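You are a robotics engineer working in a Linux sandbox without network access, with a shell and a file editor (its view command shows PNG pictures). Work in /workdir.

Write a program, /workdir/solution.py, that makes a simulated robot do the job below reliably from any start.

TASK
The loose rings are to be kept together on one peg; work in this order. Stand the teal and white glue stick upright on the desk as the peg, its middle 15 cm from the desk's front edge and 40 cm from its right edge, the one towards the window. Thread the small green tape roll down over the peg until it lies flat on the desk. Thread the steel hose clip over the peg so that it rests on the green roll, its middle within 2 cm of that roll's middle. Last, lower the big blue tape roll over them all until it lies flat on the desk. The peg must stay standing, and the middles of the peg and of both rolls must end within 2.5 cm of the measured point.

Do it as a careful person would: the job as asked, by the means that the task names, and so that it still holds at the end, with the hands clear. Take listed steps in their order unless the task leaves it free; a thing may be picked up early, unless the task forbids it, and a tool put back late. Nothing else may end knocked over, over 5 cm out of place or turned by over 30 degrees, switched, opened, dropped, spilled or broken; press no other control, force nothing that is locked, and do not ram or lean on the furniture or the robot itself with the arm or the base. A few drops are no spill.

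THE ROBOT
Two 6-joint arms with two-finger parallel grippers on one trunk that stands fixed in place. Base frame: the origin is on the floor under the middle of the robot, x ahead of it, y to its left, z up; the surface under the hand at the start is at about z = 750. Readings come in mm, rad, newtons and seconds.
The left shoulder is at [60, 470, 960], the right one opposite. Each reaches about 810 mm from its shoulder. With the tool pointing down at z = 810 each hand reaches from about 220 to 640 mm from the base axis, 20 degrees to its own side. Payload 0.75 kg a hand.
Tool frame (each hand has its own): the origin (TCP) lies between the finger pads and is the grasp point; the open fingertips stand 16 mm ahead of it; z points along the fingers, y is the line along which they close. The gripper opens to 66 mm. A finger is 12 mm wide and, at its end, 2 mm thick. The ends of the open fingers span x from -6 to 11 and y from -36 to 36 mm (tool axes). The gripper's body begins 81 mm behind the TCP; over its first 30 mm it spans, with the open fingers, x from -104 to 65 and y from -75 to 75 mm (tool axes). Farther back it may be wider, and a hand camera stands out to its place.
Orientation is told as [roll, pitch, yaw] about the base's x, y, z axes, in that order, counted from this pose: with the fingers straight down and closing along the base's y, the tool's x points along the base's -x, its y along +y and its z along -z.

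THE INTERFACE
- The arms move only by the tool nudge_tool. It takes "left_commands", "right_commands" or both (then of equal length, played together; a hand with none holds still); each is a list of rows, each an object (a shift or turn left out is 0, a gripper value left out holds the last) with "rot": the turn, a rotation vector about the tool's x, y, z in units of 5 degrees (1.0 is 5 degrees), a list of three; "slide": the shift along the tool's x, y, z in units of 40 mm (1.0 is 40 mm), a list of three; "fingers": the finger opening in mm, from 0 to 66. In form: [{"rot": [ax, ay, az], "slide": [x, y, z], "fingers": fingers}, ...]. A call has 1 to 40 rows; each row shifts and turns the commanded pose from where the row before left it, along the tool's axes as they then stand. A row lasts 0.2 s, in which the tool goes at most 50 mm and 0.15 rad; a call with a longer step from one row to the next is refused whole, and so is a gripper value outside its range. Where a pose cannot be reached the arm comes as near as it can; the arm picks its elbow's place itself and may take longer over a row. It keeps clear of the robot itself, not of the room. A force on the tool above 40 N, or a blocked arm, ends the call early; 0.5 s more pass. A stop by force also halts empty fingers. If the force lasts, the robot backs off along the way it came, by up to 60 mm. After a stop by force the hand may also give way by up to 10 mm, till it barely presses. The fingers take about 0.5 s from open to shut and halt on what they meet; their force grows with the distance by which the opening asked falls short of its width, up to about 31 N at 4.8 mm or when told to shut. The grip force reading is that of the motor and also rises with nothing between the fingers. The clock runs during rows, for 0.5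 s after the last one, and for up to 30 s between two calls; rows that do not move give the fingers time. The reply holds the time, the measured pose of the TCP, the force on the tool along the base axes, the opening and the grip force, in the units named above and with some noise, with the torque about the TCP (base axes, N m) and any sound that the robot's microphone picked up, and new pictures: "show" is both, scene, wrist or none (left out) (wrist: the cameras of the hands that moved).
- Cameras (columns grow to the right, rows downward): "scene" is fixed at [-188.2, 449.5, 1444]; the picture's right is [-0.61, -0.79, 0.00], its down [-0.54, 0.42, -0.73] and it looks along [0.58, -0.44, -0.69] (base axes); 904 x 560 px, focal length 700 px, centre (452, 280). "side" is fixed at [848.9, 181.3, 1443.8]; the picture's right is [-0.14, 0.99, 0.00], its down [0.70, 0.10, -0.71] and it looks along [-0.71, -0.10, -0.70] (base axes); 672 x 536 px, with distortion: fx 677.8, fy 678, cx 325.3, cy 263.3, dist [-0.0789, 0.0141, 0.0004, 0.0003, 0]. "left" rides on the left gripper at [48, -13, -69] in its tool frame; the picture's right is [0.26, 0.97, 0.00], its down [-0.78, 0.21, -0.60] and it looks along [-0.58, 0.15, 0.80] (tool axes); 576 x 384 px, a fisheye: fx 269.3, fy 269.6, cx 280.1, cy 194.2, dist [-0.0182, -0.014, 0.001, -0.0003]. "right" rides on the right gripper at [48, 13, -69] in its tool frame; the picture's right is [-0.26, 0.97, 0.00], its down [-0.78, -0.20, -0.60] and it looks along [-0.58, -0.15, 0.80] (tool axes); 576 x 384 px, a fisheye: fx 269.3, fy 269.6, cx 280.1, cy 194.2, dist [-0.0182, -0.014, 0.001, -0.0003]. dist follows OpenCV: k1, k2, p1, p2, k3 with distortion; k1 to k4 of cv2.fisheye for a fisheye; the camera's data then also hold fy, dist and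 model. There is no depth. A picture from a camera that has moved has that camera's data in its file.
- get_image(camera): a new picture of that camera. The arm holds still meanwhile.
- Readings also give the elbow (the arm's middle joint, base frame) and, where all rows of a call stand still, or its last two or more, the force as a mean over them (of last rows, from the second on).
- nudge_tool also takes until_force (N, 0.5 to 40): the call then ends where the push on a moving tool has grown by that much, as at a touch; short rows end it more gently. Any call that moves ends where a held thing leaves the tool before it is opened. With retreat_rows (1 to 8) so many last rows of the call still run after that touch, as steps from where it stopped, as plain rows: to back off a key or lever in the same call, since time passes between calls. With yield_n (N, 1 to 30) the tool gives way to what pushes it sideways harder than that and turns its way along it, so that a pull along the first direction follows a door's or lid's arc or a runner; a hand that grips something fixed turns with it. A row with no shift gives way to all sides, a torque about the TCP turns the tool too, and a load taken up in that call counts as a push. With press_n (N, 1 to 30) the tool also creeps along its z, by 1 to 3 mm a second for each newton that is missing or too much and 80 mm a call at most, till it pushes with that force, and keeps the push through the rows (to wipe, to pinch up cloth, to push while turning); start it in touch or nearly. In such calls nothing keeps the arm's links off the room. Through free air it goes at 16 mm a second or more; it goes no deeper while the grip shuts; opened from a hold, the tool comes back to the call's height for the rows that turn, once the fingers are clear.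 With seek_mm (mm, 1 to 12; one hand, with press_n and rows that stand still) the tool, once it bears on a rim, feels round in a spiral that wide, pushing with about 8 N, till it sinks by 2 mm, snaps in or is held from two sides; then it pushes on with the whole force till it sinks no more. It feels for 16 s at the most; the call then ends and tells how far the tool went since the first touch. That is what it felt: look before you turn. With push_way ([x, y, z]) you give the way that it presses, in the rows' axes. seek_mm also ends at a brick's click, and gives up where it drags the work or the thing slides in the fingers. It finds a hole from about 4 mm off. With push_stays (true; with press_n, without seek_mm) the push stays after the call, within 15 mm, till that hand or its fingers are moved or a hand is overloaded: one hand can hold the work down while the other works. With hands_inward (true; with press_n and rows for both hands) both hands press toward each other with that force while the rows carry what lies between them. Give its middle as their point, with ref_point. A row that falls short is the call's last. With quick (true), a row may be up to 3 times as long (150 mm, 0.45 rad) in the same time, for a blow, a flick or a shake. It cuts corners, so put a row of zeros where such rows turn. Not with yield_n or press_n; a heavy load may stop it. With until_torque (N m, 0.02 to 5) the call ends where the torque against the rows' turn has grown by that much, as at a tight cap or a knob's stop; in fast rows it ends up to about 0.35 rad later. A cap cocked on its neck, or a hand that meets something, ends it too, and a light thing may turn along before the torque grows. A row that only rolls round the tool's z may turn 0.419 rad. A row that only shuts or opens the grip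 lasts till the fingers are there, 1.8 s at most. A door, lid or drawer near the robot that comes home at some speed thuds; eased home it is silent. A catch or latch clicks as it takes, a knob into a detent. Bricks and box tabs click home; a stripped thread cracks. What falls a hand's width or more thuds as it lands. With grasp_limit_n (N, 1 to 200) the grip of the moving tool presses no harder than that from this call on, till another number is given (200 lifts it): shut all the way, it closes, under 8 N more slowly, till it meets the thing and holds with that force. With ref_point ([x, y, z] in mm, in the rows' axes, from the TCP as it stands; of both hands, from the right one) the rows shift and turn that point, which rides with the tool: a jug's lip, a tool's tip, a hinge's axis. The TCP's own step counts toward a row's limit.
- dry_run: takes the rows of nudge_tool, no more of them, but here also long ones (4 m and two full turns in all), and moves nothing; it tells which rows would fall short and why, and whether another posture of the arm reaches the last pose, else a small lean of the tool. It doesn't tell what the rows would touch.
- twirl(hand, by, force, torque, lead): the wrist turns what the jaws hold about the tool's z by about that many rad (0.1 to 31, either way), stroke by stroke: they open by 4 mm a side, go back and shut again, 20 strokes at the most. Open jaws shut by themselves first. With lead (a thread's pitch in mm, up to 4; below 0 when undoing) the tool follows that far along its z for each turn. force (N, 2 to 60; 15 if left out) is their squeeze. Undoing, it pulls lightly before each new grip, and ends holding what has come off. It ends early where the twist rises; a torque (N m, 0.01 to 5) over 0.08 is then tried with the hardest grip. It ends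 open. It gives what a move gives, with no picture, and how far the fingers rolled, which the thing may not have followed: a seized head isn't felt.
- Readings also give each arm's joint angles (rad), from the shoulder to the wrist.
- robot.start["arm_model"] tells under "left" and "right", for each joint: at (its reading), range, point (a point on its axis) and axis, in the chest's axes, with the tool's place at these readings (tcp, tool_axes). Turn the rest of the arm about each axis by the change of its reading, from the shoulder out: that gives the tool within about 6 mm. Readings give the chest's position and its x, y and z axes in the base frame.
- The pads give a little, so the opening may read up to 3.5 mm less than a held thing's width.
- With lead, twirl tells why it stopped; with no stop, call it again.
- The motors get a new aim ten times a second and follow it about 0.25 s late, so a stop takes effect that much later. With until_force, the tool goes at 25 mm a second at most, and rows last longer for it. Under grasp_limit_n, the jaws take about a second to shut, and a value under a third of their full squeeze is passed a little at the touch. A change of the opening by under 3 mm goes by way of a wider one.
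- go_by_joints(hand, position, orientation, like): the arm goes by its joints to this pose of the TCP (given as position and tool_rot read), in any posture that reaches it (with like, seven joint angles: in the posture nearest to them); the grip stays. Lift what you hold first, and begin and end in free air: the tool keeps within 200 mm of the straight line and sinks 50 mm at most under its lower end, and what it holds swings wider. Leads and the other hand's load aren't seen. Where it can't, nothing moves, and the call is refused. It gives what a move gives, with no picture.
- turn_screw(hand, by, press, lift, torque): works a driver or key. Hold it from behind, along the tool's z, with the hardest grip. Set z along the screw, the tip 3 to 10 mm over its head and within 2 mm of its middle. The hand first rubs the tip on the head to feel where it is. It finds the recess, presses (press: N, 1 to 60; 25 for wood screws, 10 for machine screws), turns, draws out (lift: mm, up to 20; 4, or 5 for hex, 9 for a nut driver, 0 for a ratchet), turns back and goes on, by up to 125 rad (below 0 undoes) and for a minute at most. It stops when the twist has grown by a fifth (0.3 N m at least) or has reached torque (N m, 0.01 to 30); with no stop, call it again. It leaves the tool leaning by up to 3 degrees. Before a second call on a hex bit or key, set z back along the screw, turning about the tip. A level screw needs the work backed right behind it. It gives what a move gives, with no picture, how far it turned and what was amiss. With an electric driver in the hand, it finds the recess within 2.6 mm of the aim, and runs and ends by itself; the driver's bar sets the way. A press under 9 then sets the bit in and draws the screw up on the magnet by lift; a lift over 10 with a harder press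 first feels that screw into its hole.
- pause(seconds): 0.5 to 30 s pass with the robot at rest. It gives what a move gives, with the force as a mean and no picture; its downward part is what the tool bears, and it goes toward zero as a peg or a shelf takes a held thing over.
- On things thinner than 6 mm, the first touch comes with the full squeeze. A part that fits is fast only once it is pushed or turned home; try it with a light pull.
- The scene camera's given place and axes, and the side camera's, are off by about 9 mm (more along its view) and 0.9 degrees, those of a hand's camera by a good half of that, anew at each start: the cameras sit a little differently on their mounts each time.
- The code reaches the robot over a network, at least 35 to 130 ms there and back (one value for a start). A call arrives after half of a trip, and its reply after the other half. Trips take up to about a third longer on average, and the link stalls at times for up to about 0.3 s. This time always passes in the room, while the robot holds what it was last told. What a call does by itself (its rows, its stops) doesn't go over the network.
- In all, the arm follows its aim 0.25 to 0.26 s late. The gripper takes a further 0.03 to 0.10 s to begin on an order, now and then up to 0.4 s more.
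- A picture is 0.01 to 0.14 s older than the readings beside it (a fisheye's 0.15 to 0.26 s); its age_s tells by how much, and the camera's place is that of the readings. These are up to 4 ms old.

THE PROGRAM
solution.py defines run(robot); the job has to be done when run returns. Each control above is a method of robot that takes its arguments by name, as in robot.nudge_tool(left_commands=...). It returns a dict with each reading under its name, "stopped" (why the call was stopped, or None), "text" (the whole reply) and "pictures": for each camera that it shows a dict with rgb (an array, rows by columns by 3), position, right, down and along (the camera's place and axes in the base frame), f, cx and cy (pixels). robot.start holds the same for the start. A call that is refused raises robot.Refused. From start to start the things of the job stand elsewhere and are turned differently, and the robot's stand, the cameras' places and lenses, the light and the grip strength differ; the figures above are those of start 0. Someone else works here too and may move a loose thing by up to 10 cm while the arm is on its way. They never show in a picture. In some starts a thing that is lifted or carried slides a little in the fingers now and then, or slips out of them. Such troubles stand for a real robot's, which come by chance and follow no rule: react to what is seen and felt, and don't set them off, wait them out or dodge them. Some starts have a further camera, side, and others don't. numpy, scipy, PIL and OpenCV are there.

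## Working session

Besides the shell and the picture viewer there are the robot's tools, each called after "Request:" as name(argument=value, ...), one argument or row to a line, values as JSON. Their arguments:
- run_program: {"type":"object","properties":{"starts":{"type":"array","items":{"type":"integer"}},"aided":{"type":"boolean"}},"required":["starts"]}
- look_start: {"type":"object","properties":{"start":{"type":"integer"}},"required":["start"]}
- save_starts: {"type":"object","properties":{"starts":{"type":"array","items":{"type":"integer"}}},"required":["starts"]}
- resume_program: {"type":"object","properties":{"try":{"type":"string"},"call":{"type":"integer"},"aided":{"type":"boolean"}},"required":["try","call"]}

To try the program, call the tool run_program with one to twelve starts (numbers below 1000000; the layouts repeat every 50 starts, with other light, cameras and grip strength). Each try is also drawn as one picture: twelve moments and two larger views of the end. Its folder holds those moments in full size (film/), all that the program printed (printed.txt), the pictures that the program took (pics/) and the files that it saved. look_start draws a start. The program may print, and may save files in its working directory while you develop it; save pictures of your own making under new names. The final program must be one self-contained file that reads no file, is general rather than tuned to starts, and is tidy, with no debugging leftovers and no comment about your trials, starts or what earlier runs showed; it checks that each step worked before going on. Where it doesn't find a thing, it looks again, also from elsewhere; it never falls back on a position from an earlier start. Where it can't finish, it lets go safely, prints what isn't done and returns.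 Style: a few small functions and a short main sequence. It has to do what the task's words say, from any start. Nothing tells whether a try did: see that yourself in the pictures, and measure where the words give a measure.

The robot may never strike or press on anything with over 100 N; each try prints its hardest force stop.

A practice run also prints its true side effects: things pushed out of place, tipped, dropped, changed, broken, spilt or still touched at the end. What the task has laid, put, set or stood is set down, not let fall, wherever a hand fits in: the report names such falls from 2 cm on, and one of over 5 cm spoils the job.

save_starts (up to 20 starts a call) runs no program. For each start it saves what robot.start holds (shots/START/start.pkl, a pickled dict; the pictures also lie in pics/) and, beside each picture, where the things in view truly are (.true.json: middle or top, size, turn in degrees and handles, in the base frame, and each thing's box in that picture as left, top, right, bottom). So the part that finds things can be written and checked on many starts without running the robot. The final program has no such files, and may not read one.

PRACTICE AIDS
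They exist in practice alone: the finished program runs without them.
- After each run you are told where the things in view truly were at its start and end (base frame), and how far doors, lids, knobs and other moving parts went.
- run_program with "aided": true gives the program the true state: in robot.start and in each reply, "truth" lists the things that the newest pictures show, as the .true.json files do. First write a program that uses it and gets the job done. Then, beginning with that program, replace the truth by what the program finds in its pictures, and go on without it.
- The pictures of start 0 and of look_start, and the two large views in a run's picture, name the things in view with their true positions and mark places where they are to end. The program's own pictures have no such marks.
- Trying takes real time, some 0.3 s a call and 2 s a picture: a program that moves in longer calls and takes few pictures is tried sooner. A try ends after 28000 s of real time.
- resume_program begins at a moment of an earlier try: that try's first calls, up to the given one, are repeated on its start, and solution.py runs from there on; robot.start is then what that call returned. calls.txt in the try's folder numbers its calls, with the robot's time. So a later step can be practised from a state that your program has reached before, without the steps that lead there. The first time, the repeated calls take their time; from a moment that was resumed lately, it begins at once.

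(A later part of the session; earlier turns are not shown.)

Request:
run_program(
  starts=[40,41,42,43,44,45,46,47,48,49],
  aided=false,
)

```text
start 40: the program ran to its end; ended at 318 s after 216 calls; force stops 0; side effects: none; picture: runs/036_start40/film.png
truly, at the start (base frame, mm): glue stick middle [436.0, -3.0, 798.0], turned 19.0 degrees; teal desk front strip top [385.0, 400.0, 750.0], turned -90.0 degrees; insulating tape middle [286.0, 34.0, 759.0], turned 66.0 degrees; hose clip middle [372.0, -199.0, 756.0], turned -176.0 degrees; masking tape middle [422.0, 141.0, 762.0], turned -42.0 degrees; blue-spot cap middle [561.0, 83.0, 821.0], turned -90.0 degrees; green-spot cap middle [561.0, 11.0, 821.0], turned -40.0 degrees; mode dial middle [546.0, 181.0, 802.0], turned to 0.0 degrees (shut 0.0, open 60.0); blue-topped cylinder middle [561.0, 83.0, 789.0], turned -90.0 degrees; reject bin middle [595.0, -235.0, 775.0], turned -90.0 degrees; green-topped cylinder middle [561.0, 11.0, 789.0], turned -40.0 degrees; speed dial middle [546.0, 246.0, 802.0], turned to 90.0 degrees (shut 0.0, open 180.0); pass bin middle [595.0, -105.0, 775.0], turned -90.0 degrees; emergency stop button middle [608.0, 179.0, 819.0], slid to 0.0 (shut 0.0, open 6.0); yellow-spot cap middle [629.0, 83.0, 821.0], turned 10.0 degrees; orange-spot cap middle [629.0, 11.0, 821.0], turned 60.0 degrees
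truly, at the end (base frame, mm): glue stick middle [403.0, -68.0, 798.0], turned 0.0 degrees; teal desk front strip top [385.0, 400.0, 750.0], turned -90.0 degrees; insulating tape middle [404.0, -68.0, 759.0], turned -4.0 degrees; hose clip middle [406.0, -65.0, 775.0], turned 170.0 degrees; masking tape middle [402.0, -68.0, 762.0], turned -94.0 degrees; rear belt selector middle [546.0, 312.0, 802.0], turned to 0.0 degrees (shut -45.0, open 45.0); speed dial middle [546.0, 246.0, 802.0], turned to 90.0 degrees (shut 0.0, open 180.0); power switch middle [609.0, 390.0, 796.0], turned to 11.0 degrees (shut -11.0, open 11.0); mode dial middle [546.0, 181.0, 802.0], turned to 0.0 degrees (shut 0.0, open 60.0); speed table note middle [569.0, 479.0, 751.0]; reject bin middle [595.0, -235.0, 775.0], turned -90.0 degrees; reset button middle [609.0, 230.0, 794.0], slid to -0.0 (shut 0.0, open 3.0); emergency stop button middle [608.0, 179.0, 819.0], slid to 0.0 (shut 0.0, open 6.0); blue-spot cap middle [561.0, 83.0, 821.0], turned -90.0 degrees; front drive wheel middle [641.0, 584.0, 801.0], turned to 0.0 degrees (shut 0.0, open 360.0); pin note middle [662.0, 489.0, 750.0]
truly, parts that move: mode dial turns from 0 (shut) to 60 (open) degrees: 0 at the start, 0 to 0 on the way, 0 at the end; speed dial turns from 0 (shut) to 180 (open) degrees: 90 at the start, 90 to 90 on the way, 90 at the end; emergency stop button slides from 0 (shut) to 6 (open) mm: 0 at the start, 0 to 0 on the way, 0 at the end; front belt selector turns from -45 (shut) to 45 (open) degrees: 0 at the start, 0 to 0 on the way, 0 at the end; rear belt selector turns from -45 (shut) to 45 (open) degrees: 0 at the start, 0 to 0 on the way, 0 at the end; power switch turns from -11 (shut) to 11 (open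) degrees: 11 at the start, 11 to 11 on the way, 11 at the end; jog button slides from 0 (shut) to 3 (open) mm: -0 at the start, -0 to -0 on the way, -0 at the end; reset button slides from 0 (shut) to 3 (open) mm: -0 at the start, -0 to -0 on the way, -0 at the end
Trying again: the blue tape roll is not where it was.
The peg stands with all three rings on it.

start 41: the program ran to its end; ended at 399 s after 258 calls; force stops 0; side effects: none; picture: runs/036_start41/film.png
truly, at the start (base frame, mm): glue stick middle [457.0, 172.0, 798.0], turned 104.0 degrees; teal desk front strip top [385.0, 450.0, 750.0], turned -90.0 degrees; insulating tape middle [284.0, -23.0, 759.0], turned -172.0 degrees; hose clip middle [316.0, -145.0, 756.0], turned 69.0 degrees; masking tape middle [320.0, 372.0, 762.0], turned 67.0 degrees; green-spot cap middle [561.0, 61.0, 821.0], turned -40.0 degrees; green-topped cylinder middle [561.0, 61.0, 789.0], turned -40.0 degrees; mode dial middle [546.0, 231.0, 802.0], turned to 0.0 degrees (shut 0.0, open 60.0); blue-spot cap middle [561.0, 133.0, 821.0], turned -90.0 degrees; pass bin middle [595.0, -55.0, 775.0], turned -90.0 degrees; speed dial middle [546.0, 296.0, 802.0], turned to 90.0 degrees (shut 0.0, open 180.0); emergency stop button middle [608.0, 229.0, 819.0], slid to 0.0 (shut 0.0, open 6.0); orange-spot cap middle [629.0, 61.0, 821.0], turned 60.0 degrees; reject bin middle [595.0, -185.0, 775.0], turned -90.0 degrees; rear belt selector middle [546.0, 362.0, 802.0], turned to 0.0 degrees (shut -45.0, open 45.0); blue-topped cylinder middle [561.0, 133.0, 789.0], turned -90.0 degrees
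truly, at the end (base frame, mm): glue stick middle [402.0, -15.0, 798.0], turned 53.0 degrees; teal desk front strip top [385.0, 450.0, 750.0], turned -90.0 degrees; insulating tape middle [404.0, -15.0, 759.0], turned 130.0 degrees; hose clip middle [406.0, -16.0, 775.0], turned 109.0 degrees; masking tape middle [403.0, -11.0, 762.0], turned 17.0 degrees; rear belt selector middle [546.0, 362.0, 802.0], turned to 0.0 degrees (shut -45.0, open 45.0); front belt selector middle [546.0, 428.0, 802.0], turned to 0.0 degrees (shut -45.0, open 45.0); speed dial middle [546.0, 296.0, 802.0], turned to 90.0 degrees (shut 0.0, open 180.0); mode dial middle [546.0, 231.0, 802.0], turned to 0.0 degrees (shut 0.0, open 60.0); power switch middle [609.0, 440.0, 796.0], turned to 11.0 degrees (shut -11.0, open 11.0); jog button middle [609.0, 315.0, 794.0], slid to -0.0 (shut 0.0, open 3.0); reset button middle [609.0, 280.0, 794.0], slid to -0.0 (shut 0.0, open 3.0); emergency stop button middle [608.0, 229.0, 819.0], slid to 0.0 (shut 0.0, open 6.0); speed table note middle [569.0, 529.0, 751.0]; blue-spot cap middle [561.0, 133.0, 821.0], turned -90.0 degrees; blue-topped cylinder middle [561.0, 133.0, 789.0], turned -90.0 degrees
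truly, parts that move: mode dial turns from 0 (shut) to 60 (open) degrees: 0 at the start, 0 to 0 on the way, 0 at the end; speed dial turns from 0 (shut) to 180 (open) degrees: 90 at the start, 90 to 90 on the way, 90 at the end; emergency stop button slides from 0 (shut) to 6 (open) mm: 0 at the start, 0 to 0 on the way, 0 at the end; rear belt selector turns from -45 (shut) to 45 (open) degrees: 0 at the start, 0 to 0 on the way, 0 at the end; front belt selector turns from -45 (shut) to 45 (open) degrees: 0 at the start, 0 to 0 on the way, 0 at the end; power switch turns from -11 (shut) to 11 (open) degrees: 11 at the start, 11 to 11 on the way, 11 at the end; jog button slides from 0 (shut) to 3 (open) mm: -0 at the start, -0 to -0 on the way, -0 at the end; reset button slides from 0 (shut) to 3 (open) mm: -0 at the start, -0 to -0 on the way, -0 at the end
Trying again: the blue tape roll lies otherwise than planned.
The peg stands with all three rings on it.

start 42: the program ran to its end; ended at 358 s after 237 calls; force stops 0; side effects: none; picture: runs/036_start42/film.png
truly, at the start (base frame, mm): glue stick middle [523.0, -39.0, 798.0], turned -171.0 degrees; teal desk front strip top [435.0, 350.0, 750.0], turned -90.0 degrees; insulating tape middle [373.0, -111.0, 759.0], turned 54.0 degrees; hose clip middle [525.0, -298.0, 756.0], turned 28.0 degrees; masking tape middle [498.0, 208.0, 762.0], turned 23.0 degrees; mode dial middle [596.0, 131.0, 802.0], turned to 0.0 degrees (shut 0.0, open 60.0); blue-spot cap middle [611.0, 33.0, 821.0], turned -90.0 degrees; green-spot cap middle [611.0, -39.0, 821.0], turned -40.0 degrees; speed dial middle [596.0, 196.0, 802.0], turned to 90.0 degrees (shut 0.0, open 180.0); reject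 bin middle [645.0, -285.0, 775.0], turned -90.0 degrees; pass bin middle [645.0, -155.0, 775.0], turned -90.0 degrees; green-topped cylinder middle [611.0, -39.0, 789.0], turned -40.0 degrees; blue-topped cylinder middle [611.0, 33.0, 789.0], turned -90.0 degrees; rear belt selector middle [596.0, 262.0, 802.0], turned to 0.0 degrees (shut -45.0, open 45.0); emergency stop button middle [658.0, 129.0, 819.0], slid to 0.0 (shut 0.0, open 6.0); orange-spot cap middle [679.0, -39.0, 821.0], turned 60.0 degrees
truly, at the end (base frame, mm): glue stick middle [452.0, -117.0, 798.0], turned -125.0 degrees; teal desk front strip top [435.0, 350.0, 750.0], turned -90.0 degrees; insulating tape middle [453.0, -120.0, 759.0], turned 56.0 degrees; hose clip middle [456.0, -119.0, 775.0], turned 92.0 degrees; masking tape middle [453.0, -116.0, 762.0], turned -52.0 degrees; front belt selector middle [596.0, 328.0, 802.0], turned to 0.0 degrees (shut -45.0, open 45.0); rear belt selector middle [596.0, 262.0, 802.0], turned to 0.0 degrees (shut -45.0, open 45.0); speed dial middle [596.0, 196.0, 802.0], turned to 90.0 degrees (shut 0.0, open 180.0); speed table note middle [619.0, 429.0, 751.0]; power switch middle [659.0, 340.0, 796.0], turned to 11.0 degrees (shut -11.0, open 11.0); reject bin middle [645.0, -285.0, 775.0], turned -90.0 degrees; mode dial middle [596.0, 131.0, 802.0], turned to 0.0 degrees (shut 0.0, open 60.0); jog button middle [659.0, 215.0, 794.0], slid to -0.0 (shut 0.0, open 3.0)
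truly, parts that move: mode dial turns from 0 (shut) to 60 (open) degrees: 0 at the start, 0 to 0 on the way, 0 at the end; speed dial turns from 0 (shut) to 180 (open) degrees: 90 at the start, 90 to 90 on the way, 90 at the end; rear belt selector turns from -45 (shut) to 45 (open) degrees: 0 at the start, 0 to 0 on the way, 0 at the end; emergency stop button slides from 0 (shut) to 6 (open) mm: 0 at the start, 0 to 0 on the way, 0 at the end; front belt selector turns from -45 (shut) to 45 (open) degrees: 0 at the start, 0 to 0 on the way, 0 at the end; power switch turns from -11 (shut) to 11 (open) degrees: 11 at the start, 11 to 11 on the way, 11 at the end; jog button slides from 0 (shut) to 3 (open) mm: -0 at the start, -0 to -0 on the way, -0 at the end; reset button slides from 0 (shut) to 3 (open) mm: -0 at the start, -0 to -0 on the way, -0 at the end
The peg stands with all three rings on it.

start 43: the program ran to its end; ended at 367 s after 234 calls; force stops 0; side effects: none; picture: runs/036_start43/film.png
truly, at the start (base frame, mm): glue stick middle [434.0, 108.0, 798.0], turned 128.0 degrees; teal desk front strip top [385.0, 400.0, 750.0], turned -90.0 degrees; insulating tape middle [339.0, 83.0, 759.0], turned -6.0 degrees; hose clip middle [285.0, -213.0, 756.0], turned 58.0 degrees; masking tape middle [295.0, 200.0, 762.0], turned 89.0 degrees; mode dial middle [546.0, 181.0, 802.0], turned to 0.0 degrees (shut 0.0, open 60.0); blue-spot cap middle [561.0, 83.0, 821.0], turned -90.0 degrees; reject bin middle [595.0, -235.0, 775.0], turned -90.0 degrees; speed dial middle [546.0, 246.0, 802.0], turned to 90.0 degrees (shut 0.0, open 180.0); blue-topped cylinder middle [561.0, 83.0, 789.0], turned -90.0 degrees; green-spot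 cap middle [561.0, 11.0, 821.0], turned -40.0 degrees; emergency stop button middle [608.0, 179.0, 819.0], slid to 0.0 (shut 0.0, open 6.0); pass bin middle [595.0, -105.0, 775.0], turned -90.0 degrees; green-topped cylinder middle [561.0, 11.0, 789.0], turned -40.0 degrees; rear belt selector middle [546.0, 312.0, 802.0], turned to 0.0 degrees (shut -45.0, open 45.0); yellow-spot cap middle [629.0, 83.0, 821.0], turned 10.0 degrees
truly, at the end (base frame, mm): glue stick middle [401.0, -71.0, 798.0], turned 168.0 degrees; teal desk front strip top [385.0, 400.0, 750.0], turned -90.0 degrees; insulating tape middle [402.0, -69.0, 759.0], turned -46.0 degrees; hose clip middle [406.0, -66.0, 775.0], turned 108.0 degrees; masking tape middle [401.0, -71.0, 762.0], turned 107.0 degrees; front belt selector middle [546.0, 378.0, 802.0], turned to 0.0 degrees (shut -45.0, open 45.0); rear belt selector middle [546.0, 312.0, 802.0], turned to 0.0 degrees (shut -45.0, open 45.0); speed dial middle [546.0, 246.0, 802.0], turned to 90.0 degrees (shut 0.0, open 180.0); power switch middle [609.0, 390.0, 796.0], turned to 11.0 degrees (shut -11.0, open 11.0); mode dial middle [546.0, 181.0, 802.0], turned to 0.0 degrees (shut 0.0, open 60.0); speed table note middle [569.0, 479.0, 751.0]; jog button middle [609.0, 265.0, 794.0], slid to -0.0 (shut 0.0, open 3.0); reject bin middle [595.0, -235.0, 775.0], turned -90.0 degrees; reset button middle [609.0, 230.0, 794.0], slid to -0.0 (shut 0.0, open 3.0); emergency stop button middle [608.0, 179.0, 819.0], slid to 0.0 (shut 0.0, open 6.0); blue-spot cap middle [561.0, 83.0, 821.0], turned -90.0 degrees
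truly, parts that move: mode dial turns from 0 (shut) to 60 (open) degrees: 0 at the start, 0 to 0 on the way, 0 at the end; speed dial turns from 0 (shut) to 180 (open) degrees: 90 at the start, 90 to 90 on the way, 90 at the end; emergency stop button slides from 0 (shut) to 6 (open) mm: 0 at the start, 0 to 0 on the way, 0 at the end; rear belt selector turns from -45 (shut) to 45 (open) degrees: 0 at the start, 0 to 0 on the way, 0 at the end; front belt selector turns from -45 (shut) to 45 (open) degrees: 0 at the start, 0 to 0 on the way, 0 at the end; kitchen scale tare button slides from 0 (shut) to 2 (open) mm: -0 at the start, -0 to -0 on the way, -0 at the end; power switch turns from -11 (shut) to 11 (open) degrees: 11 at the start, 11 to 11 on the way, 11 at the end; jog button slides from 0 (shut) to 3 (open) mm: -0 at the start, -0 to -0 on the way, -0 at the end
Trying again: the blue tape roll is not where it was.
The peg stands with all three rings on it.

start 44: the program ran to its end; ended at 413 s after 262 calls; force stops 0; side effects: none; picture: runs/036_start44/film.png
truly, at the start (base frame, mm): glue stick middle [487.0, 41.0, 798.0], turned 155.0 degrees; teal desk front strip top [385.0, 400.0, 750.0], turned -90.0 degrees; insulating tape middle [329.0, 87.0, 759.0], turned -161.0 degrees; hose clip middle [325.0, -234.0, 756.0], turned 149.0 degrees; masking tape middle [358.0, 351.0, 762.0], turned -6.0 degrees; mode dial middle [546.0, 181.0, 802.0], turned to 0.0 degrees (shut 0.0, open 60.0); speed dial middle [546.0, 246.0, 802.0], turned to 90.0 degrees (shut 0.0, open 180.0); blue-spot cap middle [561.0, 83.0, 821.0], turned -90.0 degrees; rear belt selector middle [546.0, 312.0, 802.0], turned to 0.0 degrees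 (shut -45.0, open 45.0); emergency stop button middle [608.0, 179.0, 819.0], slid to 0.0 (shut 0.0, open 6.0); blue-topped cylinder middle [561.0, 83.0, 789.0], turned -90.0 degrees; reset button middle [609.0, 230.0, 794.0], slid to -0.0 (shut 0.0, open 3.0); green-spot cap middle [561.0, 11.0, 821.0], turned -40.0 degrees; jog button middle [609.0, 265.0, 794.0], slid to -0.0 (shut 0.0, open 3.0); front belt selector middle [546.0, 378.0, 802.0], turned to 0.0 degrees (shut -45.0, open 45.0); yellow-spot cap middle [629.0, 83.0, 821.0], turned 10.0 degrees
truly, at the end (base frame, mm): glue stick middle [404.0, -64.0, 798.0], turned 135.0 degrees; teal desk front strip top [385.0, 400.0, 750.0], turned -90.0 degrees; insulating tape middle [405.0, -62.0, 759.0], turned 176.0 degrees; hose clip middle [407.0, -60.0, 775.0], turned 165.0 degrees; masking tape middle [403.0, -61.0, 762.0], turned -33.0 degrees; front belt selector middle [546.0, 378.0, 802.0], turned to 0.0 degrees (shut -45.0, open 45.0); rear belt selector middle [546.0, 312.0, 802.0], turned to 0.0 degrees (shut -45.0, open 45.0); speed dial middle [546.0, 246.0, 802.0], turned to 90.0 degrees (shut 0.0, open 180.0); power switch middle [609.0, 390.0, 796.0], turned to 11.0 degrees (shut -11.0, open 11.0); mode dial middle [546.0, 181.0, 802.0], turned to 0.0 degrees (shut 0.0, open 60.0); speed table note middle [569.0, 479.0, 751.0]; jog button middle [609.0, 265.0, 794.0], slid to -0.0 (shut 0.0, open 3.0); reset button middle [609.0, 230.0, 794.0], slid to -0.0 (shut 0.0, open 3.0); reject bin middle [595.0, -235.0, 775.0], turned -90.0 degrees; emergency stop button middle [608.0, 179.0, 819.0], slid to 0.0 (shut 0.0, open 6.0); blue-spot cap middle [561.0, 83.0, 821.0], turned -90.0 degrees
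truly, parts that move: mode dial turns from 0 (shut) to 60 (open) degrees: 0 at the start, 0 to 0 on the way, 0 at the end; speed dial turns from 0 (shut) to 180 (open) degrees: 90 at the start, 90 to 90 on the way, 90 at the end; rear belt selector turns from -45 (shut) to 45 (open) degrees: 0 at the start, 0 to 0 on the way, 0 at the end; emergency stop button slides from 0 (shut) to 6 (open) mm: 0 at the start, 0 to 0 on the way, 0 at the end; reset button slides from 0 (shut) to 3 (open) mm: -0 at the start, -0 to -0 on the way, -0 at the end; jog button slides from 0 (shut) to 3 (open) mm: -0 at the start, -0 to -0 on the way, -0 at the end; front belt selector turns from -45 (shut) to 45 (open) degrees: 0 at the start, 0 to 0 on the way, 0 at the end; power switch turns from -11 (shut) to 11 (open) degrees: 11 at the start, 11 to 11 on the way, 11 at the end
Trying again: the hose clip is not where it was.
The peg stands with all three rings on it.

start 45: the program ran to its end; ended at 717 s after 316 calls; force stops 0; side effects: none; picture: runs/036_start45/film.png
truly, at the start (base frame, mm): glue stick middle [464.0, 22.0, 798.0], turned -74.0 degrees; teal desk front strip top [385.0, 350.0, 750.0], turned -90.0 degrees; insulating tape middle [305.0, 57.0, 759.0], turned -109.0 degrees; hose clip middle [410.0, -302.0, 756.0], turned -128.0 degrees; masking tape middle [340.0, 288.0, 762.0], turned -127.0 degrees; mode dial middle [546.0, 131.0, 802.0], turned to 0.0 degrees (shut 0.0, open 60.0); speed dial middle [546.0, 196.0, 802.0], turned to 90.0 degrees (shut 0.0, open 180.0); rear belt selector middle [546.0, 262.0, 802.0], turned to 0.0 degrees (shut -45.0, open 45.0); blue-spot cap middle [561.0, 33.0, 821.0], turned -90.0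 degrees; emergency stop button middle [608.0, 129.0, 819.0], slid to 0.0 (shut 0.0, open 6.0); blue-topped cylinder middle [561.0, 33.0, 789.0], turned -90.0 degrees; reset button middle [609.0, 180.0, 794.0], slid to -0.0 (shut 0.0, open 3.0); jog button middle [609.0, 215.0, 794.0], slid to -0.0 (shut 0.0, open 3.0); front belt selector middle [546.0, 328.0, 802.0], turned to 0.0 degrees (shut -45.0, open 45.0); green-spot cap middle [561.0, -39.0, 821.0], turned -40.0 degrees; yellow-spot cap middle [629.0, 33.0, 821.0], turned 10.0 degrees
truly, at the end (base frame, mm): glue stick middle [401.0, -119.0, 798.0], turned -105.0 degrees; teal desk front strip top [385.0, 350.0, 750.0], turned -90.0 degrees; insulating tape middle [404.0, -116.0, 759.0], turned 171.0 degrees; hose clip middle [477.0, -271.0, 756.0], turned 178.0 degrees; masking tape middle [340.0, 288.0, 762.0], turned -127.0 degrees; front belt selector middle [546.0, 328.0, 802.0], turned to 0.0 degrees (shut -45.0, open 45.0); rear belt selector middle [546.0, 262.0, 802.0], turned to 0.0 degrees (shut -45.0, open 45.0); speed table note middle [569.0, 429.0, 751.0]; speed dial middle [546.0, 196.0, 802.0], turned to 90.0 degrees (shut 0.0, open 180.0); power switch middle [609.0, 340.0, 796.0], turned to 11.0 degrees (shut -11.0, open 11.0); reject bin middle [595.0, -285.0, 775.0], turned -90.0 degrees; mode dial middle [546.0, 131.0, 802.0], turned to 0.0 degrees (shut 0.0, open 60.0); jog button middle [609.0, 215.0, 794.0], slid to -0.0 (shut 0.0, open 3.0); front drive wheel middle [641.0, 534.0, 801.0], turned to 0.0 degrees (shut 0.0, open 360.0); reset button middle [609.0, 180.0, 794.0], slid to -0.0 (shut 0.0, open 3.0); sensor lead middle [634.0, 522.0, 759.0]
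truly, parts that move: mode dial turns from 0 (shut) to 60 (open) degrees: 0 at the start, 0 to 0 on the way, 0 at the end; speed dial turns from 0 (shut) to 180 (open) degrees: 90 at the start, 90 to 90 on the way, 90 at the end; rear belt selector turns from -45 (shut) to 45 (open) degrees: 0 at the start, 0 to 0 on the way, 0 at the end; emergency stop button slides from 0 (shut) to 6 (open) mm: 0 at the start, 0 to 0 on the way, 0 at the end; reset button slides from 0 (shut) to 3 (open) mm: -0 at the start, -0 to -0 on the way, -0 at the end; jog button slides from 0 (shut) to 3 (open) mm: -0 at the start, -0 to -0 on the way, -0 at the end; front belt selector turns from -45 (shut) to 45 (open) degrees: 0 at the start, 0 to 0 on the way, 0 at the end; power switch turns from -11 (shut) to 11 (open) degrees: 11 at the start, 11 to 11 on the way, 11 at the end
Trying again: the hose clip is not where it was.
Trying again: no hand can move the hose clip from where it seems to be.
Trying again: no hand can move the hose clip from where it seems to be.
Trying again: no hand can move the hose clip from where it seems to be.
Trying again: no hand can move the hose clip from where it seems to be.
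Trying again: the hose clip lies otherwise than planned.
Trying again: no hand can move the hose clip from where it seems to be.
Trying again: no hand can move the hose clip from where it seems to be.
Trying again: no hand can move the hose clip from where it seems to be.
Trying again: no hand can move the hose clip from where it seems to be.
Trying again: no hand can move the hose clip from where it seems to be.
Trying again: the hose clip lies otherwise than planned.
Trying again: no hand can move the hose clip from where it seems to be.
Trying again: no hand can move the hose clip from where it seems to be.
Trying again: no hand can move the hose clip from where it seems to be.
Trying again: no hand can move the hose clip from where it seems to be.
Trying again: no hand can move the hose clip from where it seems to be.
Trying again: the hose clip lies otherwise than planned.
Trying again: no hand can move the hose clip from where it seems to be.
Trying again: no hand can move the hose clip from where it seems to be.
Trying again: no hand can move the hose clip from where it seems to be.
Trying again: no hand can move the hose clip from where it seems to be.
Trying again: no hand can move the hose clip from where it seems to be.
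Trying again: the hose clip lies otherwise than planned.
Trying again: no hand can move the hose clip from where it seems to be.
Trying again: no hand can move the hose clip from where it seems to be.
Trying again: no hand can move the hose clip from where it seems to be.
Trying again: no hand can move the hose clip from where it seems to be.
Trying again: no hand can move the hose clip from where it seems to be.
Trying again: the hose clip lies otherwise than planned.
Giving up: too many steps went wrong.
Not in place: hose clip, blue tape roll.

start 46: the program ran to its end; ended at 473 s after 297 calls; force stops 0; side effects: none; picture: runs/036_start46/film.png
truly, at the start (base frame, mm): glue stick middle [474.0, 162.0, 798.0], turned -11.0 degrees; teal desk front strip top [385.0, 350.0, 750.0], turned -90.0 degrees; insulating tape middle [427.0, -49.0, 759.0], turned -132.0 degrees; hose clip middle [446.0, -261.0, 756.0], turned -169.0 degrees; masking tape middle [361.0, 151.0, 762.0], turned -9.0 degrees; mode dial middle [546.0, 131.0, 802.0], turned to 0.0 degrees (shut 0.0, open 60.0); speed dial middle [546.0, 196.0, 802.0], turned to 90.0 degrees (shut 0.0, open 180.0); rear belt selector middle [546.0, 262.0, 802.0], turned to 0.0 degrees (shut -45.0, open 45.0); blue-spot cap middle [561.0, 33.0, 821.0], turned -90.0 degrees; emergency stop button middle [608.0, 129.0, 819.0], slid to 0.0 (shut 0.0, open 6.0); reset button middle [609.0, 180.0, 794.0], slid to -0.0 (shut 0.0, open 3.0); front belt selector middle [546.0, 328.0, 802.0], turned to 0.0 degrees (shut -45.0, open 45.0); blue-topped cylinder middle [561.0, 33.0, 789.0], turned -90.0 degrees; jog button middle [609.0, 215.0, 794.0], slid to -0.0 (shut 0.0, open 3.0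); green-spot cap middle [561.0, -39.0, 821.0], turned -40.0 degrees; yellow-spot cap middle [629.0, 33.0, 821.0], turned 10.0 degrees
truly, at the end (base frame, mm): glue stick middle [401.0, -118.0, 798.0], turned -71.0 degrees; teal desk front strip top [385.0, 350.0, 750.0], turned -90.0 degrees; insulating tape middle [402.0, -120.0, 759.0], turned -124.0 degrees; hose clip middle [397.0, -121.0, 775.0], turned -82.0 degrees; masking tape middle [402.0, -116.0, 762.0], turned -88.0 degrees; front belt selector middle [546.0, 328.0, 802.0], turned to 0.0 degrees (shut -45.0, open 45.0); rear belt selector middle [546.0, 262.0, 802.0], turned to 0.0 degrees (shut -45.0, open 45.0); speed dial middle [546.0, 196.0, 802.0], turned to 90.0 degrees (shut 0.0, open 180.0); speed table note middle [569.0, 429.0, 751.0]; reject bin middle [595.0, -285.0, 775.0], turned -90.0 degrees; mode dial middle [546.0, 131.0, 802.0], turned to 0.0 degrees (shut 0.0, open 60.0); jog button middle [609.0, 215.0, 794.0], slid to -0.0 (shut 0.0, open 3.0); reset button middle [609.0, 180.0, 794.0], slid to -0.0 (shut 0.0, open 3.0); front drive wheel middle [641.0, 534.0, 801.0], turned to 0.0 degrees (shut 0.0, open 360.0); emergency stop button middle [608.0, 129.0, 819.0], slid to 0.0 (shut 0.0, open 6.0); pass bin middle [595.0, -155.0, 775.0], turned -90.0 degrees
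truly, parts that move: mode dial turns from 0 (shut) to 60 (open) degrees: 0 at the start, 0 to 0 on the way, 0 at the end; speed dial turns from 0 (shut) to 180 (open) degrees: 90 at the start, 90 to 90 on the way, 90 at the end; rear belt selector turns from -45 (shut) to 45 (open) degrees: 0 at the start, 0 to 0 on the way, 0 at the end; emergency stop button slides from 0 (shut) to 6 (open) mm: 0 at the start, 0 to 0 on the way, 0 at the end; reset button slides from 0 (shut) to 3 (open) mm: -0 at the start, -0 to -0 on the way, -0 at the end; front belt selector turns from -45 (shut) to 45 (open) degrees: 0 at the start, 0 to 0 on the way, 0 at the end; jog button slides from 0 (shut) to 3 (open) mm: -0 at the start, -0 to -0 on the way, -0 at the end; power switch turns from -11 (shut) to 11 (open) degrees: 11 at the start, 11 to 11 on the way, 11 at the end
Trying again: the hose clip is not where it was.
The peg stands with all three rings on it.

start 47: the program ran to its end; ended at 339 s after 227 calls; force stops 0; side effects: none; picture: runs/036_start47/film.png
truly, at the start (base frame, mm): glue stick middle [510.0, -4.0, 798.0], turned -167.0 degrees; teal desk front strip top [435.0, 400.0, 750.0], turned -90.0 degrees; insulating tape middle [392.0, 40.0, 759.0], turned -58.0 degrees; hose clip middle [360.0, -221.0, 756.0], turned 80.0 degrees; masking tape middle [485.0, 301.0, 762.0], turned -170.0 degrees; blue-spot cap middle [611.0, 83.0, 821.0], turned -90.0 degrees; green-spot cap middle [611.0, 11.0, 821.0], turned -40.0 degrees; mode dial middle [596.0, 181.0, 802.0], turned to 0.0 degrees (shut 0.0, open 60.0); reject bin middle [645.0, -235.0, 775.0], turned -90.0 degrees; pass bin middle [645.0, -105.0, 775.0], turned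 -90.0 degrees; speed dial middle [596.0, 246.0, 802.0], turned to 90.0 degrees (shut 0.0, open 180.0); blue-topped cylinder middle [611.0, 83.0, 789.0], turned -90.0 degrees; green-topped cylinder middle [611.0, 11.0, 789.0], turned -40.0 degrees; emergency stop button middle [658.0, 179.0, 819.0], slid to 0.0 (shut 0.0, open 6.0); rear belt selector middle [596.0, 312.0, 802.0], turned to 0.0 degrees (shut -45.0, open 45.0); yellow-spot cap middle [679.0, 83.0, 821.0], turned 10.0 degrees
truly, at the end (base frame, mm): glue stick middle [452.0, -68.0, 798.0], turned -157.0 degrees; teal desk front strip top [435.0, 400.0, 750.0], turned -90.0 degrees; insulating tape middle [455.0, -71.0, 759.0], turned -55.0 degrees; hose clip middle [460.0, -71.0, 775.0], turned 93.0 degrees; masking tape middle [454.0, -64.0, 762.0], turned 98.0 degrees; front belt selector middle [596.0, 378.0, 802.0], turned to 0.0 degrees (shut -45.0, open 45.0); rear belt selector middle [596.0, 312.0, 802.0], turned to 0.0 degrees (shut -45.0, open 45.0); speed dial middle [596.0, 246.0, 802.0], turned to 90.0 degrees (shut 0.0, open 180.0); mode dial middle [596.0, 181.0, 802.0], turned to 0.0 degrees (shut 0.0, open 60.0); power switch middle [659.0, 390.0, 796.0], turned to 11.0 degrees (shut -11.0, open 11.0); speed table note middle [619.0, 479.0, 751.0]; jog button middle [659.0, 265.0, 794.0], slid to -0.0 (shut 0.0, open 3.0); reject bin middle [645.0, -235.0, 775.0], turned -90.0 degrees; reset button middle [659.0, 230.0, 794.0], slid to -0.0 (shut 0.0, open 3.0); emergency stop button middle [658.0, 179.0, 819.0], slid to 0.0 (shut 0.0, open 6.0)
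truly, parts that move: mode dial turns from 0 (shut) to 60 (open) degrees: 0 at the start, 0 to 0 on the way, 0 at the end; speed dial turns from 0 (shut) to 180 (open) degrees: 90 at the start, 90 to 90 on the way, 90 at the end; emergency stop button slides from 0 (shut) to 6 (open) mm: 0 at the start, 0 to 0 on the way, 0 at the end; rear belt selector turns from -45 (shut) to 45 (open) degrees: 0 at the start, 0 to 0 on the way, 0 at the end; front belt selector turns from -45 (shut) to 45 (open) degrees: 0 at the start, 0 to 0 on the way, 0 at the end; power switch turns from -11 (shut) to 11 (open) degrees: 11 at the start, 11 to 11 on the way, 11 at the end; jog button slides from 0 (shut) to 3 (open) mm: -0 at the start, -0 to -0 on the way, -0 at the end; reset button slides from 0 (shut) to 3 (open) mm: -0 at the start, -0 to -0 on the way, -0 at the end
The peg stands with all three rings on it.

start 48: the program ran to its end; ended at 418 s after 267 calls; force stops 0; side effects: none; picture: runs/036_start48/film.png
truly, at the start (base frame, mm): glue stick middle [466.0, 238.0, 798.0], turned 151.0 degrees; teal desk front strip top [385.0, 450.0, 750.0], turned -90.0 degrees; insulating tape middle [295.0, 3.0, 759.0], turned -30.0 degrees; hose clip middle [308.0, -97.0, 756.0], turned -89.0 degrees; masking tape middle [352.0, 262.0, 762.0], turned -102.0 degrees; green-spot cap middle [561.0, 61.0, 821.0], turned -40.0 degrees; green-topped cylinder middle [561.0, 61.0, 789.0], turned -40.0 degrees; mode dial middle [546.0, 231.0, 802.0], turned to 0.0 degrees (shut 0.0, open 60.0); speed dial middle [546.0, 296.0, 802.0], turned to 90.0 degrees (shut 0.0, open 180.0); blue-spot cap middle [561.0, 133.0, 821.0], turned -90.0 degrees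; pass bin middle [595.0, -55.0, 775.0], turned -90.0 degrees; orange-spot cap middle [629.0, 61.0, 821.0], turned 60.0 degrees; rear belt selector middle [546.0, 362.0, 802.0], turned to 0.0 degrees (shut -45.0, open 45.0); blue-topped cylinder middle [561.0, 133.0, 789.0], turned -90.0 degrees; emergency stop button middle [608.0, 229.0, 819.0], slid to 0.0 (shut 0.0, open 6.0); reject bin middle [595.0, -185.0, 775.0], turned -90.0 degrees
truly, at the end (base frame, mm): glue stick middle [404.0, -17.0, 798.0], turned 91.0 degrees; teal desk front strip top [385.0, 450.0, 750.0], turned -90.0 degrees; insulating tape middle [405.0, -17.0, 759.0], turned -70.0 degrees; hose clip middle [401.0, -20.0, 775.0], turned -74.0 degrees; masking tape middle [405.0, -14.0, 762.0], turned 162.0 degrees; rear belt selector middle [546.0, 362.0, 802.0], turned to 0.0 degrees (shut -45.0, open 45.0); front belt selector middle [546.0, 428.0, 802.0], turned to 0.0 degrees (shut -45.0, open 45.0); speed dial middle [546.0, 296.0, 802.0], turned to 90.0 degrees (shut 0.0, open 180.0); mode dial middle [546.0, 231.0, 802.0], turned to 0.0 degrees (shut 0.0, open 60.0); power switch middle [609.0, 440.0, 796.0], turned to 11.0 degrees (shut -11.0, open 11.0); jog button middle [609.0, 315.0, 794.0], slid to -0.0 (shut 0.0, open 3.0); reset button middle [609.0, 280.0, 794.0], slid to -0.0 (shut 0.0, open 3.0); emergency stop button middle [608.0, 229.0, 819.0], slid to 0.0 (shut 0.0, open 6.0); speed table note middle [569.0, 529.0, 751.0]; blue-spot cap middle [561.0, 133.0, 821.0], turned -90.0 degrees; reject bin middle [595.0, -185.0, 775.0], turned -90.0 degrees
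truly, parts that move: mode dial turns from 0 (shut) to 60 (open) degrees: 0 at the start, 0 to 0 on the way, 0 at the end; speed dial turns from 0 (shut) to 180 (open) degrees: 90 at the start, 90 to 90 on the way, 90 at the end; rear belt selector turns from -45 (shut) to 45 (open) degrees: 0 at the start, 0 to 0 on the way, 0 at the end; emergency stop button slides from 0 (shut) to 6 (open) mm: 0 at the start, 0 to 0 on the way, 0 at the end; front belt selector turns from -45 (shut) to 45 (open) degrees: 0 at the start, 0 to 0 on the way, 0 at the end; jog button slides from 0 (shut) to 3 (open) mm: -0 at the start, -0 to -0 on the way, -0 at the end; reset button slides from 0 (shut) to 3 (open) mm: -0 at the start, -0 to -0 on the way, -0 at the end; power switch turns from -11 (shut) to 11 (open) degrees: 11 at the start, 11 to 11 on the way, 11 at the end
The peg stands with all three rings on it.

start 49: the program ran to its end; ended at 588 s after 330 calls; force stops 0; side effects: none; picture: runs/036_start49/film.png
truly, at the start (base frame, mm): glue stick middle [487.0, 54.0, 798.0], turned -138.0 degrees; teal desk front strip top [385.0, 400.0, 750.0], turned -90.0 degrees; insulating tape middle [303.0, 85.0, 759.0], turned 15.0 degrees; hose clip middle [451.0, -211.0, 756.0], turned -161.0 degrees; masking tape middle [443.0, 254.0, 762.0], turned -41.0 degrees; green-spot cap middle [561.0, 11.0, 821.0], turned -40.0 degrees; pass bin middle [595.0, -105.0, 775.0], turned -90.0 degrees; green-topped cylinder middle [561.0, 11.0, 789.0], turned -40.0 degrees; reject bin middle [595.0, -235.0, 775.0], turned -90.0 degrees; blue-spot cap middle [561.0, 83.0, 821.0], turned -90.0 degrees; orange-spot cap middle [629.0, 11.0, 821.0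], turned 60.0 degrees; blue-topped cylinder middle [561.0, 83.0, 789.0], turned -90.0 degrees; orange-topped cylinder middle [629.0, 11.0, 789.0], turned 60.0 degrees; mode dial middle [546.0, 181.0, 802.0], turned to 0.0 degrees (shut 0.0, open 60.0); grey test piece tray middle [595.0, 47.0, 759.0], turned -90.0 degrees; speed dial middle [546.0, 246.0, 802.0], turned to 90.0 degrees (shut 0.0, open 180.0)
truly, at the end (base frame, mm): glue stick middle [403.0, -72.0, 798.0], turned -78.0 degrees; teal desk front strip top [385.0, 400.0, 750.0], turned -90.0 degrees; insulating tape middle [405.0, -73.0, 759.0], turned -45.0 degrees; hose clip middle [408.0, -70.0, 775.0], turned 129.0 degrees; masking tape middle [404.0, -70.0, 762.0], turned 140.0 degrees; front belt selector middle [546.0, 378.0, 802.0], turned to 0.0 degrees (shut -45.0, open 45.0); rear belt selector middle [546.0, 312.0, 802.0], turned to 0.0 degrees (shut -45.0, open 45.0); speed dial middle [546.0, 246.0, 802.0], turned to 90.0 degrees (shut 0.0, open 180.0); mode dial middle [546.0, 181.0, 802.0], turned to 0.0 degrees (shut 0.0, open 60.0); power switch middle [609.0, 390.0, 796.0], turned to 11.0 degrees (shut -11.0, open 11.0); speed table note middle [569.0, 479.0, 751.0]; jog button middle [609.0, 265.0, 794.0], slid to -0.0 (shut 0.0, open 3.0); reset button middle [609.0, 230.0, 794.0], slid to -0.0 (shut 0.0, open 3.0); reject bin middle [595.0, -235.0, 775.0], turned -90.0 degrees; emergency stop button middle [608.0, 179.0, 819.0], slid to 0.0 (shut 0.0, open 6.0); blue-spot cap middle [561.0, 83.0, 821.0], turned -90.0 degrees
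truly, parts that move: mode dial turns from 0 (shut) to 60 (open) degrees: 0 at the start, 0 to 0 on the way, 0 at the end; speed dial turns from 0 (shut) to 180 (open) degrees: 90 at the start, 90 to 90 on the way, 90 at the end; front belt selector turns from -45 (shut) to 45 (open) degrees: 0 at the start, 0 to 0 on the way, 0 at the end; rear belt selector turns from -45 (shut) to 45 (open) degrees: 0 at the start, 0 to 0 on the way, 0 at the end; power switch turns from -11 (shut) to 11 (open) degrees: 11 at the start, 11 to 11 on the way, 11 at the end; jog button slides from 0 (shut) to 3 (open) mm: -0 at the start, -0 to -0 on the way, -0 at the end; reset button slides from 0 (shut) to 3 (open) mm: -0 at the start, -0 to -0 on the way, -0 at the end; emergency stop button slides from 0 (shut) to 6 (open) mm: 0 at the start, 0 to 0 on the way, 0 at the end
Trying again: the hose clip lies otherwise than planned.
Trying again: the hose clip lies otherwise than planned.
Trying again: no hand can move the hose clip from where it seems to be.
Trying again: the hose clip lies otherwise than planned.
Trying again: no hand can move the hose clip from where it seems to be.
Trying again: no hand can move the hose clip from where it seems to be.
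Trying again: the hose clip lies otherwise than planned.
Trying again: no hand can move the hose clip from where it seems to be.
Trying again: no hand can move the hose clip from where it seems to be.
Trying again: the hose clip lies otherwise than planned.
Trying again: no hand can move the hose clip from where it seems to be.
Trying again: no hand can move the hose clip from where it seems to be.
Trying again: no hand can move the hose clip from where it seems to be.
Trying again: the blue tape roll slipped out of the fingers.
The peg stands with all three rings on it.
```

View /workdir/runs/036_start45/film.png

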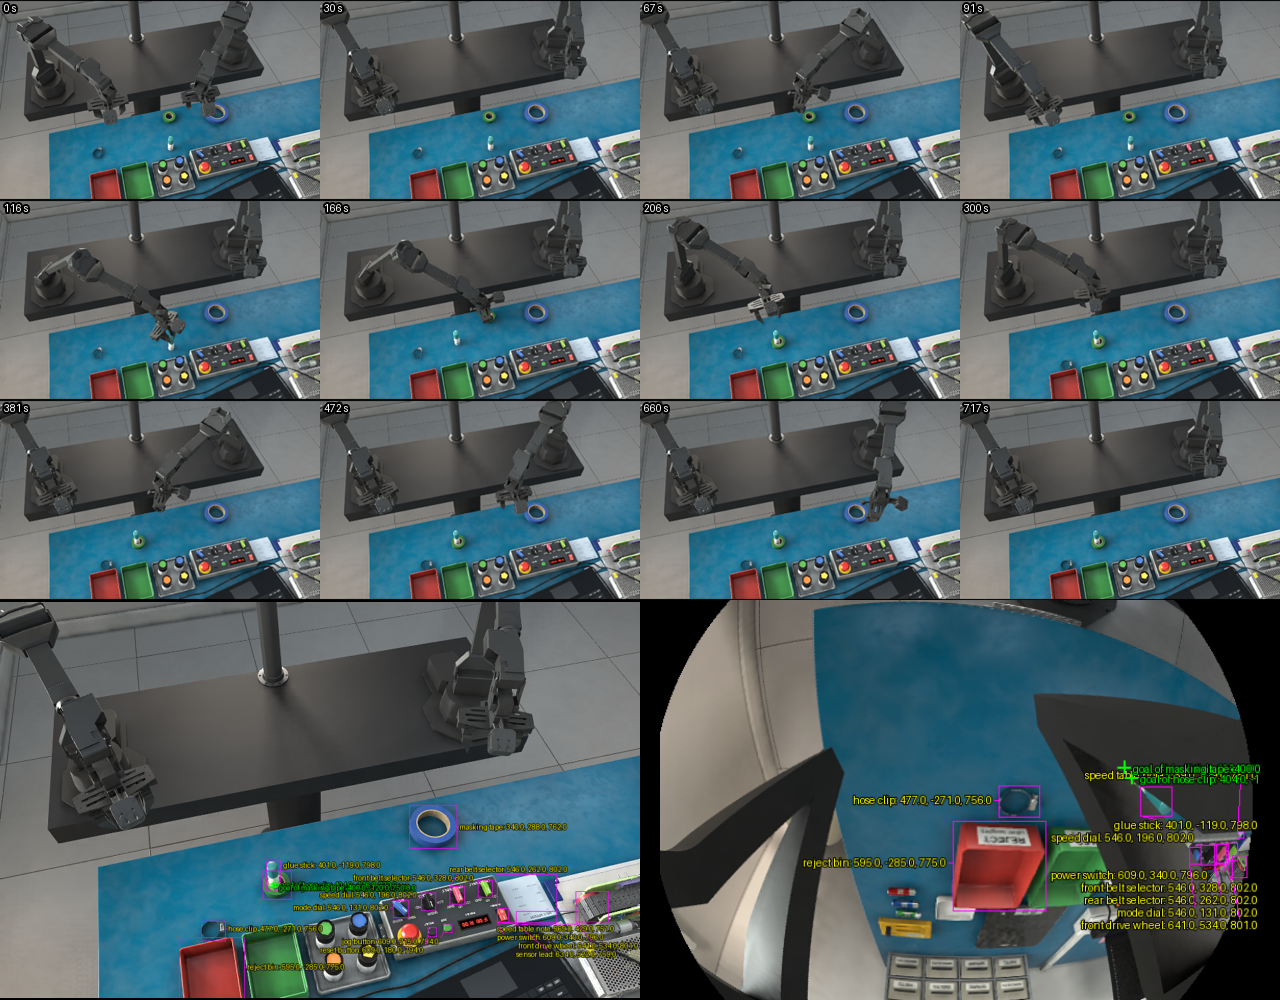

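```bash
cd /workdir; ls runs/036_start45 runs/036_start45/pics | head -30; ls runs/036_start45/pics | wc -l; ls *.py; cat build.sh; cat shim.py; cat spy.py
```

```text
runs/036_start45:
calls.txt
film
film.png
pics
printed.txt
solution.py

runs/036_start45/pics:
000_left.json
000_left.png
000_right.json
000_right.png
000_scene.json
000_scene.png
000_side.json
000_side.png
004_right.json
004_right.png
006_right.json
006_right.png
009_right.json
009_right.png
012_right.json
012_right.png
016_left.json
016_left.png
021_left.json
021_left.png
023_left.json
274
core.py
dims.py
fault.py
final.py
fing.py
fing2.py
geo.py
grips.py
joff.py
lean_fault.py
lib.py
mkfault.py
mont.py
ov.py
ovs.py
p1_vision.py
p2_arm.py
p3_world.py
p4_job.py
replay.py
res.py
shim.py
slides.py
slips.py
solids.py
solution.py
spy.py
summ.py
t_blue.py
t_cal.py
t_cal2.py
t_cams.py
t_cposts.py
t_desk.py
t_desk2.py
t_follow.py
t_house.py
t_house2.py
t_lag.py
t_lag2.py
t_lag3.py
t_lying.py
t_margin.py
t_mask.py
t_mount.py
t_plan.py
t_posts.py
t_sep.py
t_sep2.py
t_slab.py
t_undo.py
t_world.py
trk.py
x_exp.py
#!/bin/sh
cd /workdir
cat p1_vision.py p2_arm.py p3_world.py p4_job.py > final.py
cat final.py spy.py > core.py
if [ "$1" = dev ]; then cat core.py shim.py > solution.py; else cp final.py solution.py; fi
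python3 -m py_compile solution.py
import traceback as _tb
class _Robot:
    def __init__(s,r): s.r=r; s.start=note(r.start); s.Refused=r.Refused; s.n=0; SPY.log.append(('start',{},s.strip(r.start)))
    def strip(s,reply):
        c=dict(reply); c['pictures']={k:{a:b for a,b in v.items() if a!='rgb'} for k,v in reply.get('pictures',{}).items()}; c['call']=s.n; return c
    def __getattr__(s,name):
        def call(**k):
            r=note(getattr(s.r,name)(**k)); s.n+=1; SPY.call=s.n; SPY.log.append((name,k,s.strip(r))); SPY.reply=r
            if r.get('stopped'): say('!!! stopped',r['stopped'])
            extra=[l for l in r['text'].split('\n') if l.split(':')[0] not in r]
            if extra: say('!!! text',extra)
            return r
        return call
def _wrap(owner,name,fmt):
    f=getattr(owner,name) if owner else globals()[name]
    def g(*a,**k):
        if not owner: say('==',name,fmt(a,None),'call',getattr(SPY,'call',0))
        r=f(*a,**k)
        if owner: say('   ',name,fmt(a,r))
        return r
    setattr(owner,name,g) if owner else globals().__setitem__(name,g)
def _yl(T): return '%s yaw %.0f lean %.0f'%(T[:3,3],np.degrees(np.arctan2(-T[0,1],T[1,1])),np.degrees(np.arcsin(-T[2,0])))
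_wrap(Hand,'glide',lambda a,r:'%s %s err %s t=%.0f'%(a[0].side,_yl(a[1]),r,SPY.reply['time_s']))
_wrap(Hand,'fingers',lambda a,r:'%s -> %s'%(a[1],a[0].opening))
_wrap(None,'pick',lambda a,r:'%s %s %s'%(a[1].side,a[2].name,_yl(a[3])))
_wrap(None,'place',lambda a,r:'%s %s %s'%(a[1].side,a[1].load.name,_yl(a[2])))
_print=print
def print(*a): say('PRINT',*a); _print(*a)
_run=run
def run(robot):
    try: _run(_Robot(robot))
    except Exception: say(_tb.format_exc()); _print(_tb.format_exc()[-400:])
    open('out.txt','w').write('\n'.join(SPY.lines)); _pk.dump(SPY.log,open('log.pkl','wb')); _pk.dump(SPY.images,open('overlays.pkl','wb'))
# development helpers: log every fit, draw overlays
import pickle as _pk, time as _time
np.set_printoptions(precision=1,suppress=True,linewidth=200)
TRUE={'glue stick':'glue stick','green tape roll':'insulating tape','hose clip':'hose clip','blue tape roll':'masking tape'}
class SPY: lines=[]; image=None; truth={}; images=[]; n=0; reply=None; log=[]; echo=False
def say(*a):
    SPY.lines.append(' '.join(str(x) for x in a))
    if SPY.echo: print(SPY.lines[-1])
def true_foot(thing):
    if thing.name=='desk':
        t=SPY.truth.get('teal desk front strip'); return None if t is None else np.array([t['top'][0]-135,t['top'][1]-870,750])
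    t=SPY.truth.get(TRUE.get(thing.name))
    if t is None: return None
    if thing.name=='glue stick' and (thing.lies or thing.askew): return np.array(t['centre'])-thing.frame[:3,2]*48.5
    if thing.askew: return np.array(t['centre'])-thing.frame[:3,2]*thing.height/2
    c=np.array([*t['centre'][:2],t['foot_top_z'][0]]) if 'foot_top_z' in t else np.array(t['centre'])
    if thing.name=='hose clip': a=np.radians(t['yaw']); c=c+3.7*np.array([-np.sin(a),np.cos(a),0])
    return c
_fit,_best,_view,_look=fit_outline,best_place,Hand.view,World.look
def fit_outline(view,thing,frame,spread,others=()):
    r=_fit(view,thing,frame,spread,others); name=getattr(thing,'name','fingers')
    if max(r[2])>.1:
        d=difference(r[0],frame); say('    fit %-6s vis %.2f match %.2f'%(name[:6],max(r[2]),r[3]),'shift',d[:3],np.degrees(d[3:]))
        p,ah,m=thing.outline(within(r[0],view.eye)); px,n=view.across(carried(r[0],p),carried(r[0],ah)); off,w=view.edges(px,n,m,thing.thin,2)
        if SPY.image is None: SPY.image=cv2.resize(view.rgb[...,::-1].astype(np.uint8),None,fx=2,fy=2,interpolation=cv2.INTER_CUBIC)
        ok=view.shows(px)
        for o in others: ok&=~o.hides(carried(r[0],p),view.eye)
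        for q,o,ww in zip(px[ok],off[ok],w[ok]): cv2.circle(SPY.image,tuple(((q+.5)*2-.5).round().astype(int).tolist()),1,(0,255,255) if abs(o)<1 and ww>0 else (0,0,255),-1)
    return r
def best_place(view,thing,feet,axes):
    t=_time.process_time(); r=_best(view,thing,feet,axes)
    if r[1]>0 and axes[2,2]>.999: say('    best %-6s %.2f'%(getattr(thing,'name','fingers')[:6],r[1]),None if r[0] is None else r[0][:3,3],len(feet),'%.1fs'%(_time.process_time()-t))
    return r
def view(s):
    v=_view(s)
    if SPY.image is None: SPY.image=cv2.resize(v.rgb[...,::-1].astype(np.uint8),None,fx=2,fy=2,interpolation=cv2.INTER_CUBIC)
    return v
def look(s,hand,*wanted):
    SPY.n+=1; SPY.image=None; say('look',SPY.n,hand.side,hand.frame[:3,3],[w.name[:5] for w in wanted])
    seen=_look(s,hand,*wanted); out=[]
    for t in seen:
        c=true_foot(t); out.append('%s %s'%(t.name[:5],t.foot if c is None else 'err'+str(t.foot-c))+(' tilt %.0f/%s'%(np.degrees(np.arccos(t.frame[2,2])),SPY.truth.get(TRUE.get(t.name),{}).get('tilt')) if t.frame[2,2]<.998 or SPY.truth.get(TRUE.get(t.name),{}).get('tilt',0)>3 else ''))
    say('    seen','; '.join(out),'| offsets',np.degrees(hand.offsets))
    cv2.putText(SPY.image,str(SPY.n),(10,40),0,1.3,(255,255,255),2); SPY.images.append(cv2.imencode('.jpg',SPY.image,[1,90])[1])
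    return seen
Hand.view,World.look=view,look
_guesses=World.guesses
def guesses(s,view,thing):
    t=_time.process_time(); r=_guesses(s,view,thing)
    if any(f[2,2]<.999 for f in r): say('    guesses',thing.name[:5],['%s %.0f'%(f[:3,3],np.degrees(np.arccos(f[2,2]))) for f in r],'%.1fs'%(_time.process_time()-t))
    return r
World.guesses=guesses
def note(reply):
    SPY.truth.update({t['name']:t for t in reply.get('truth',[])}); return reply
```

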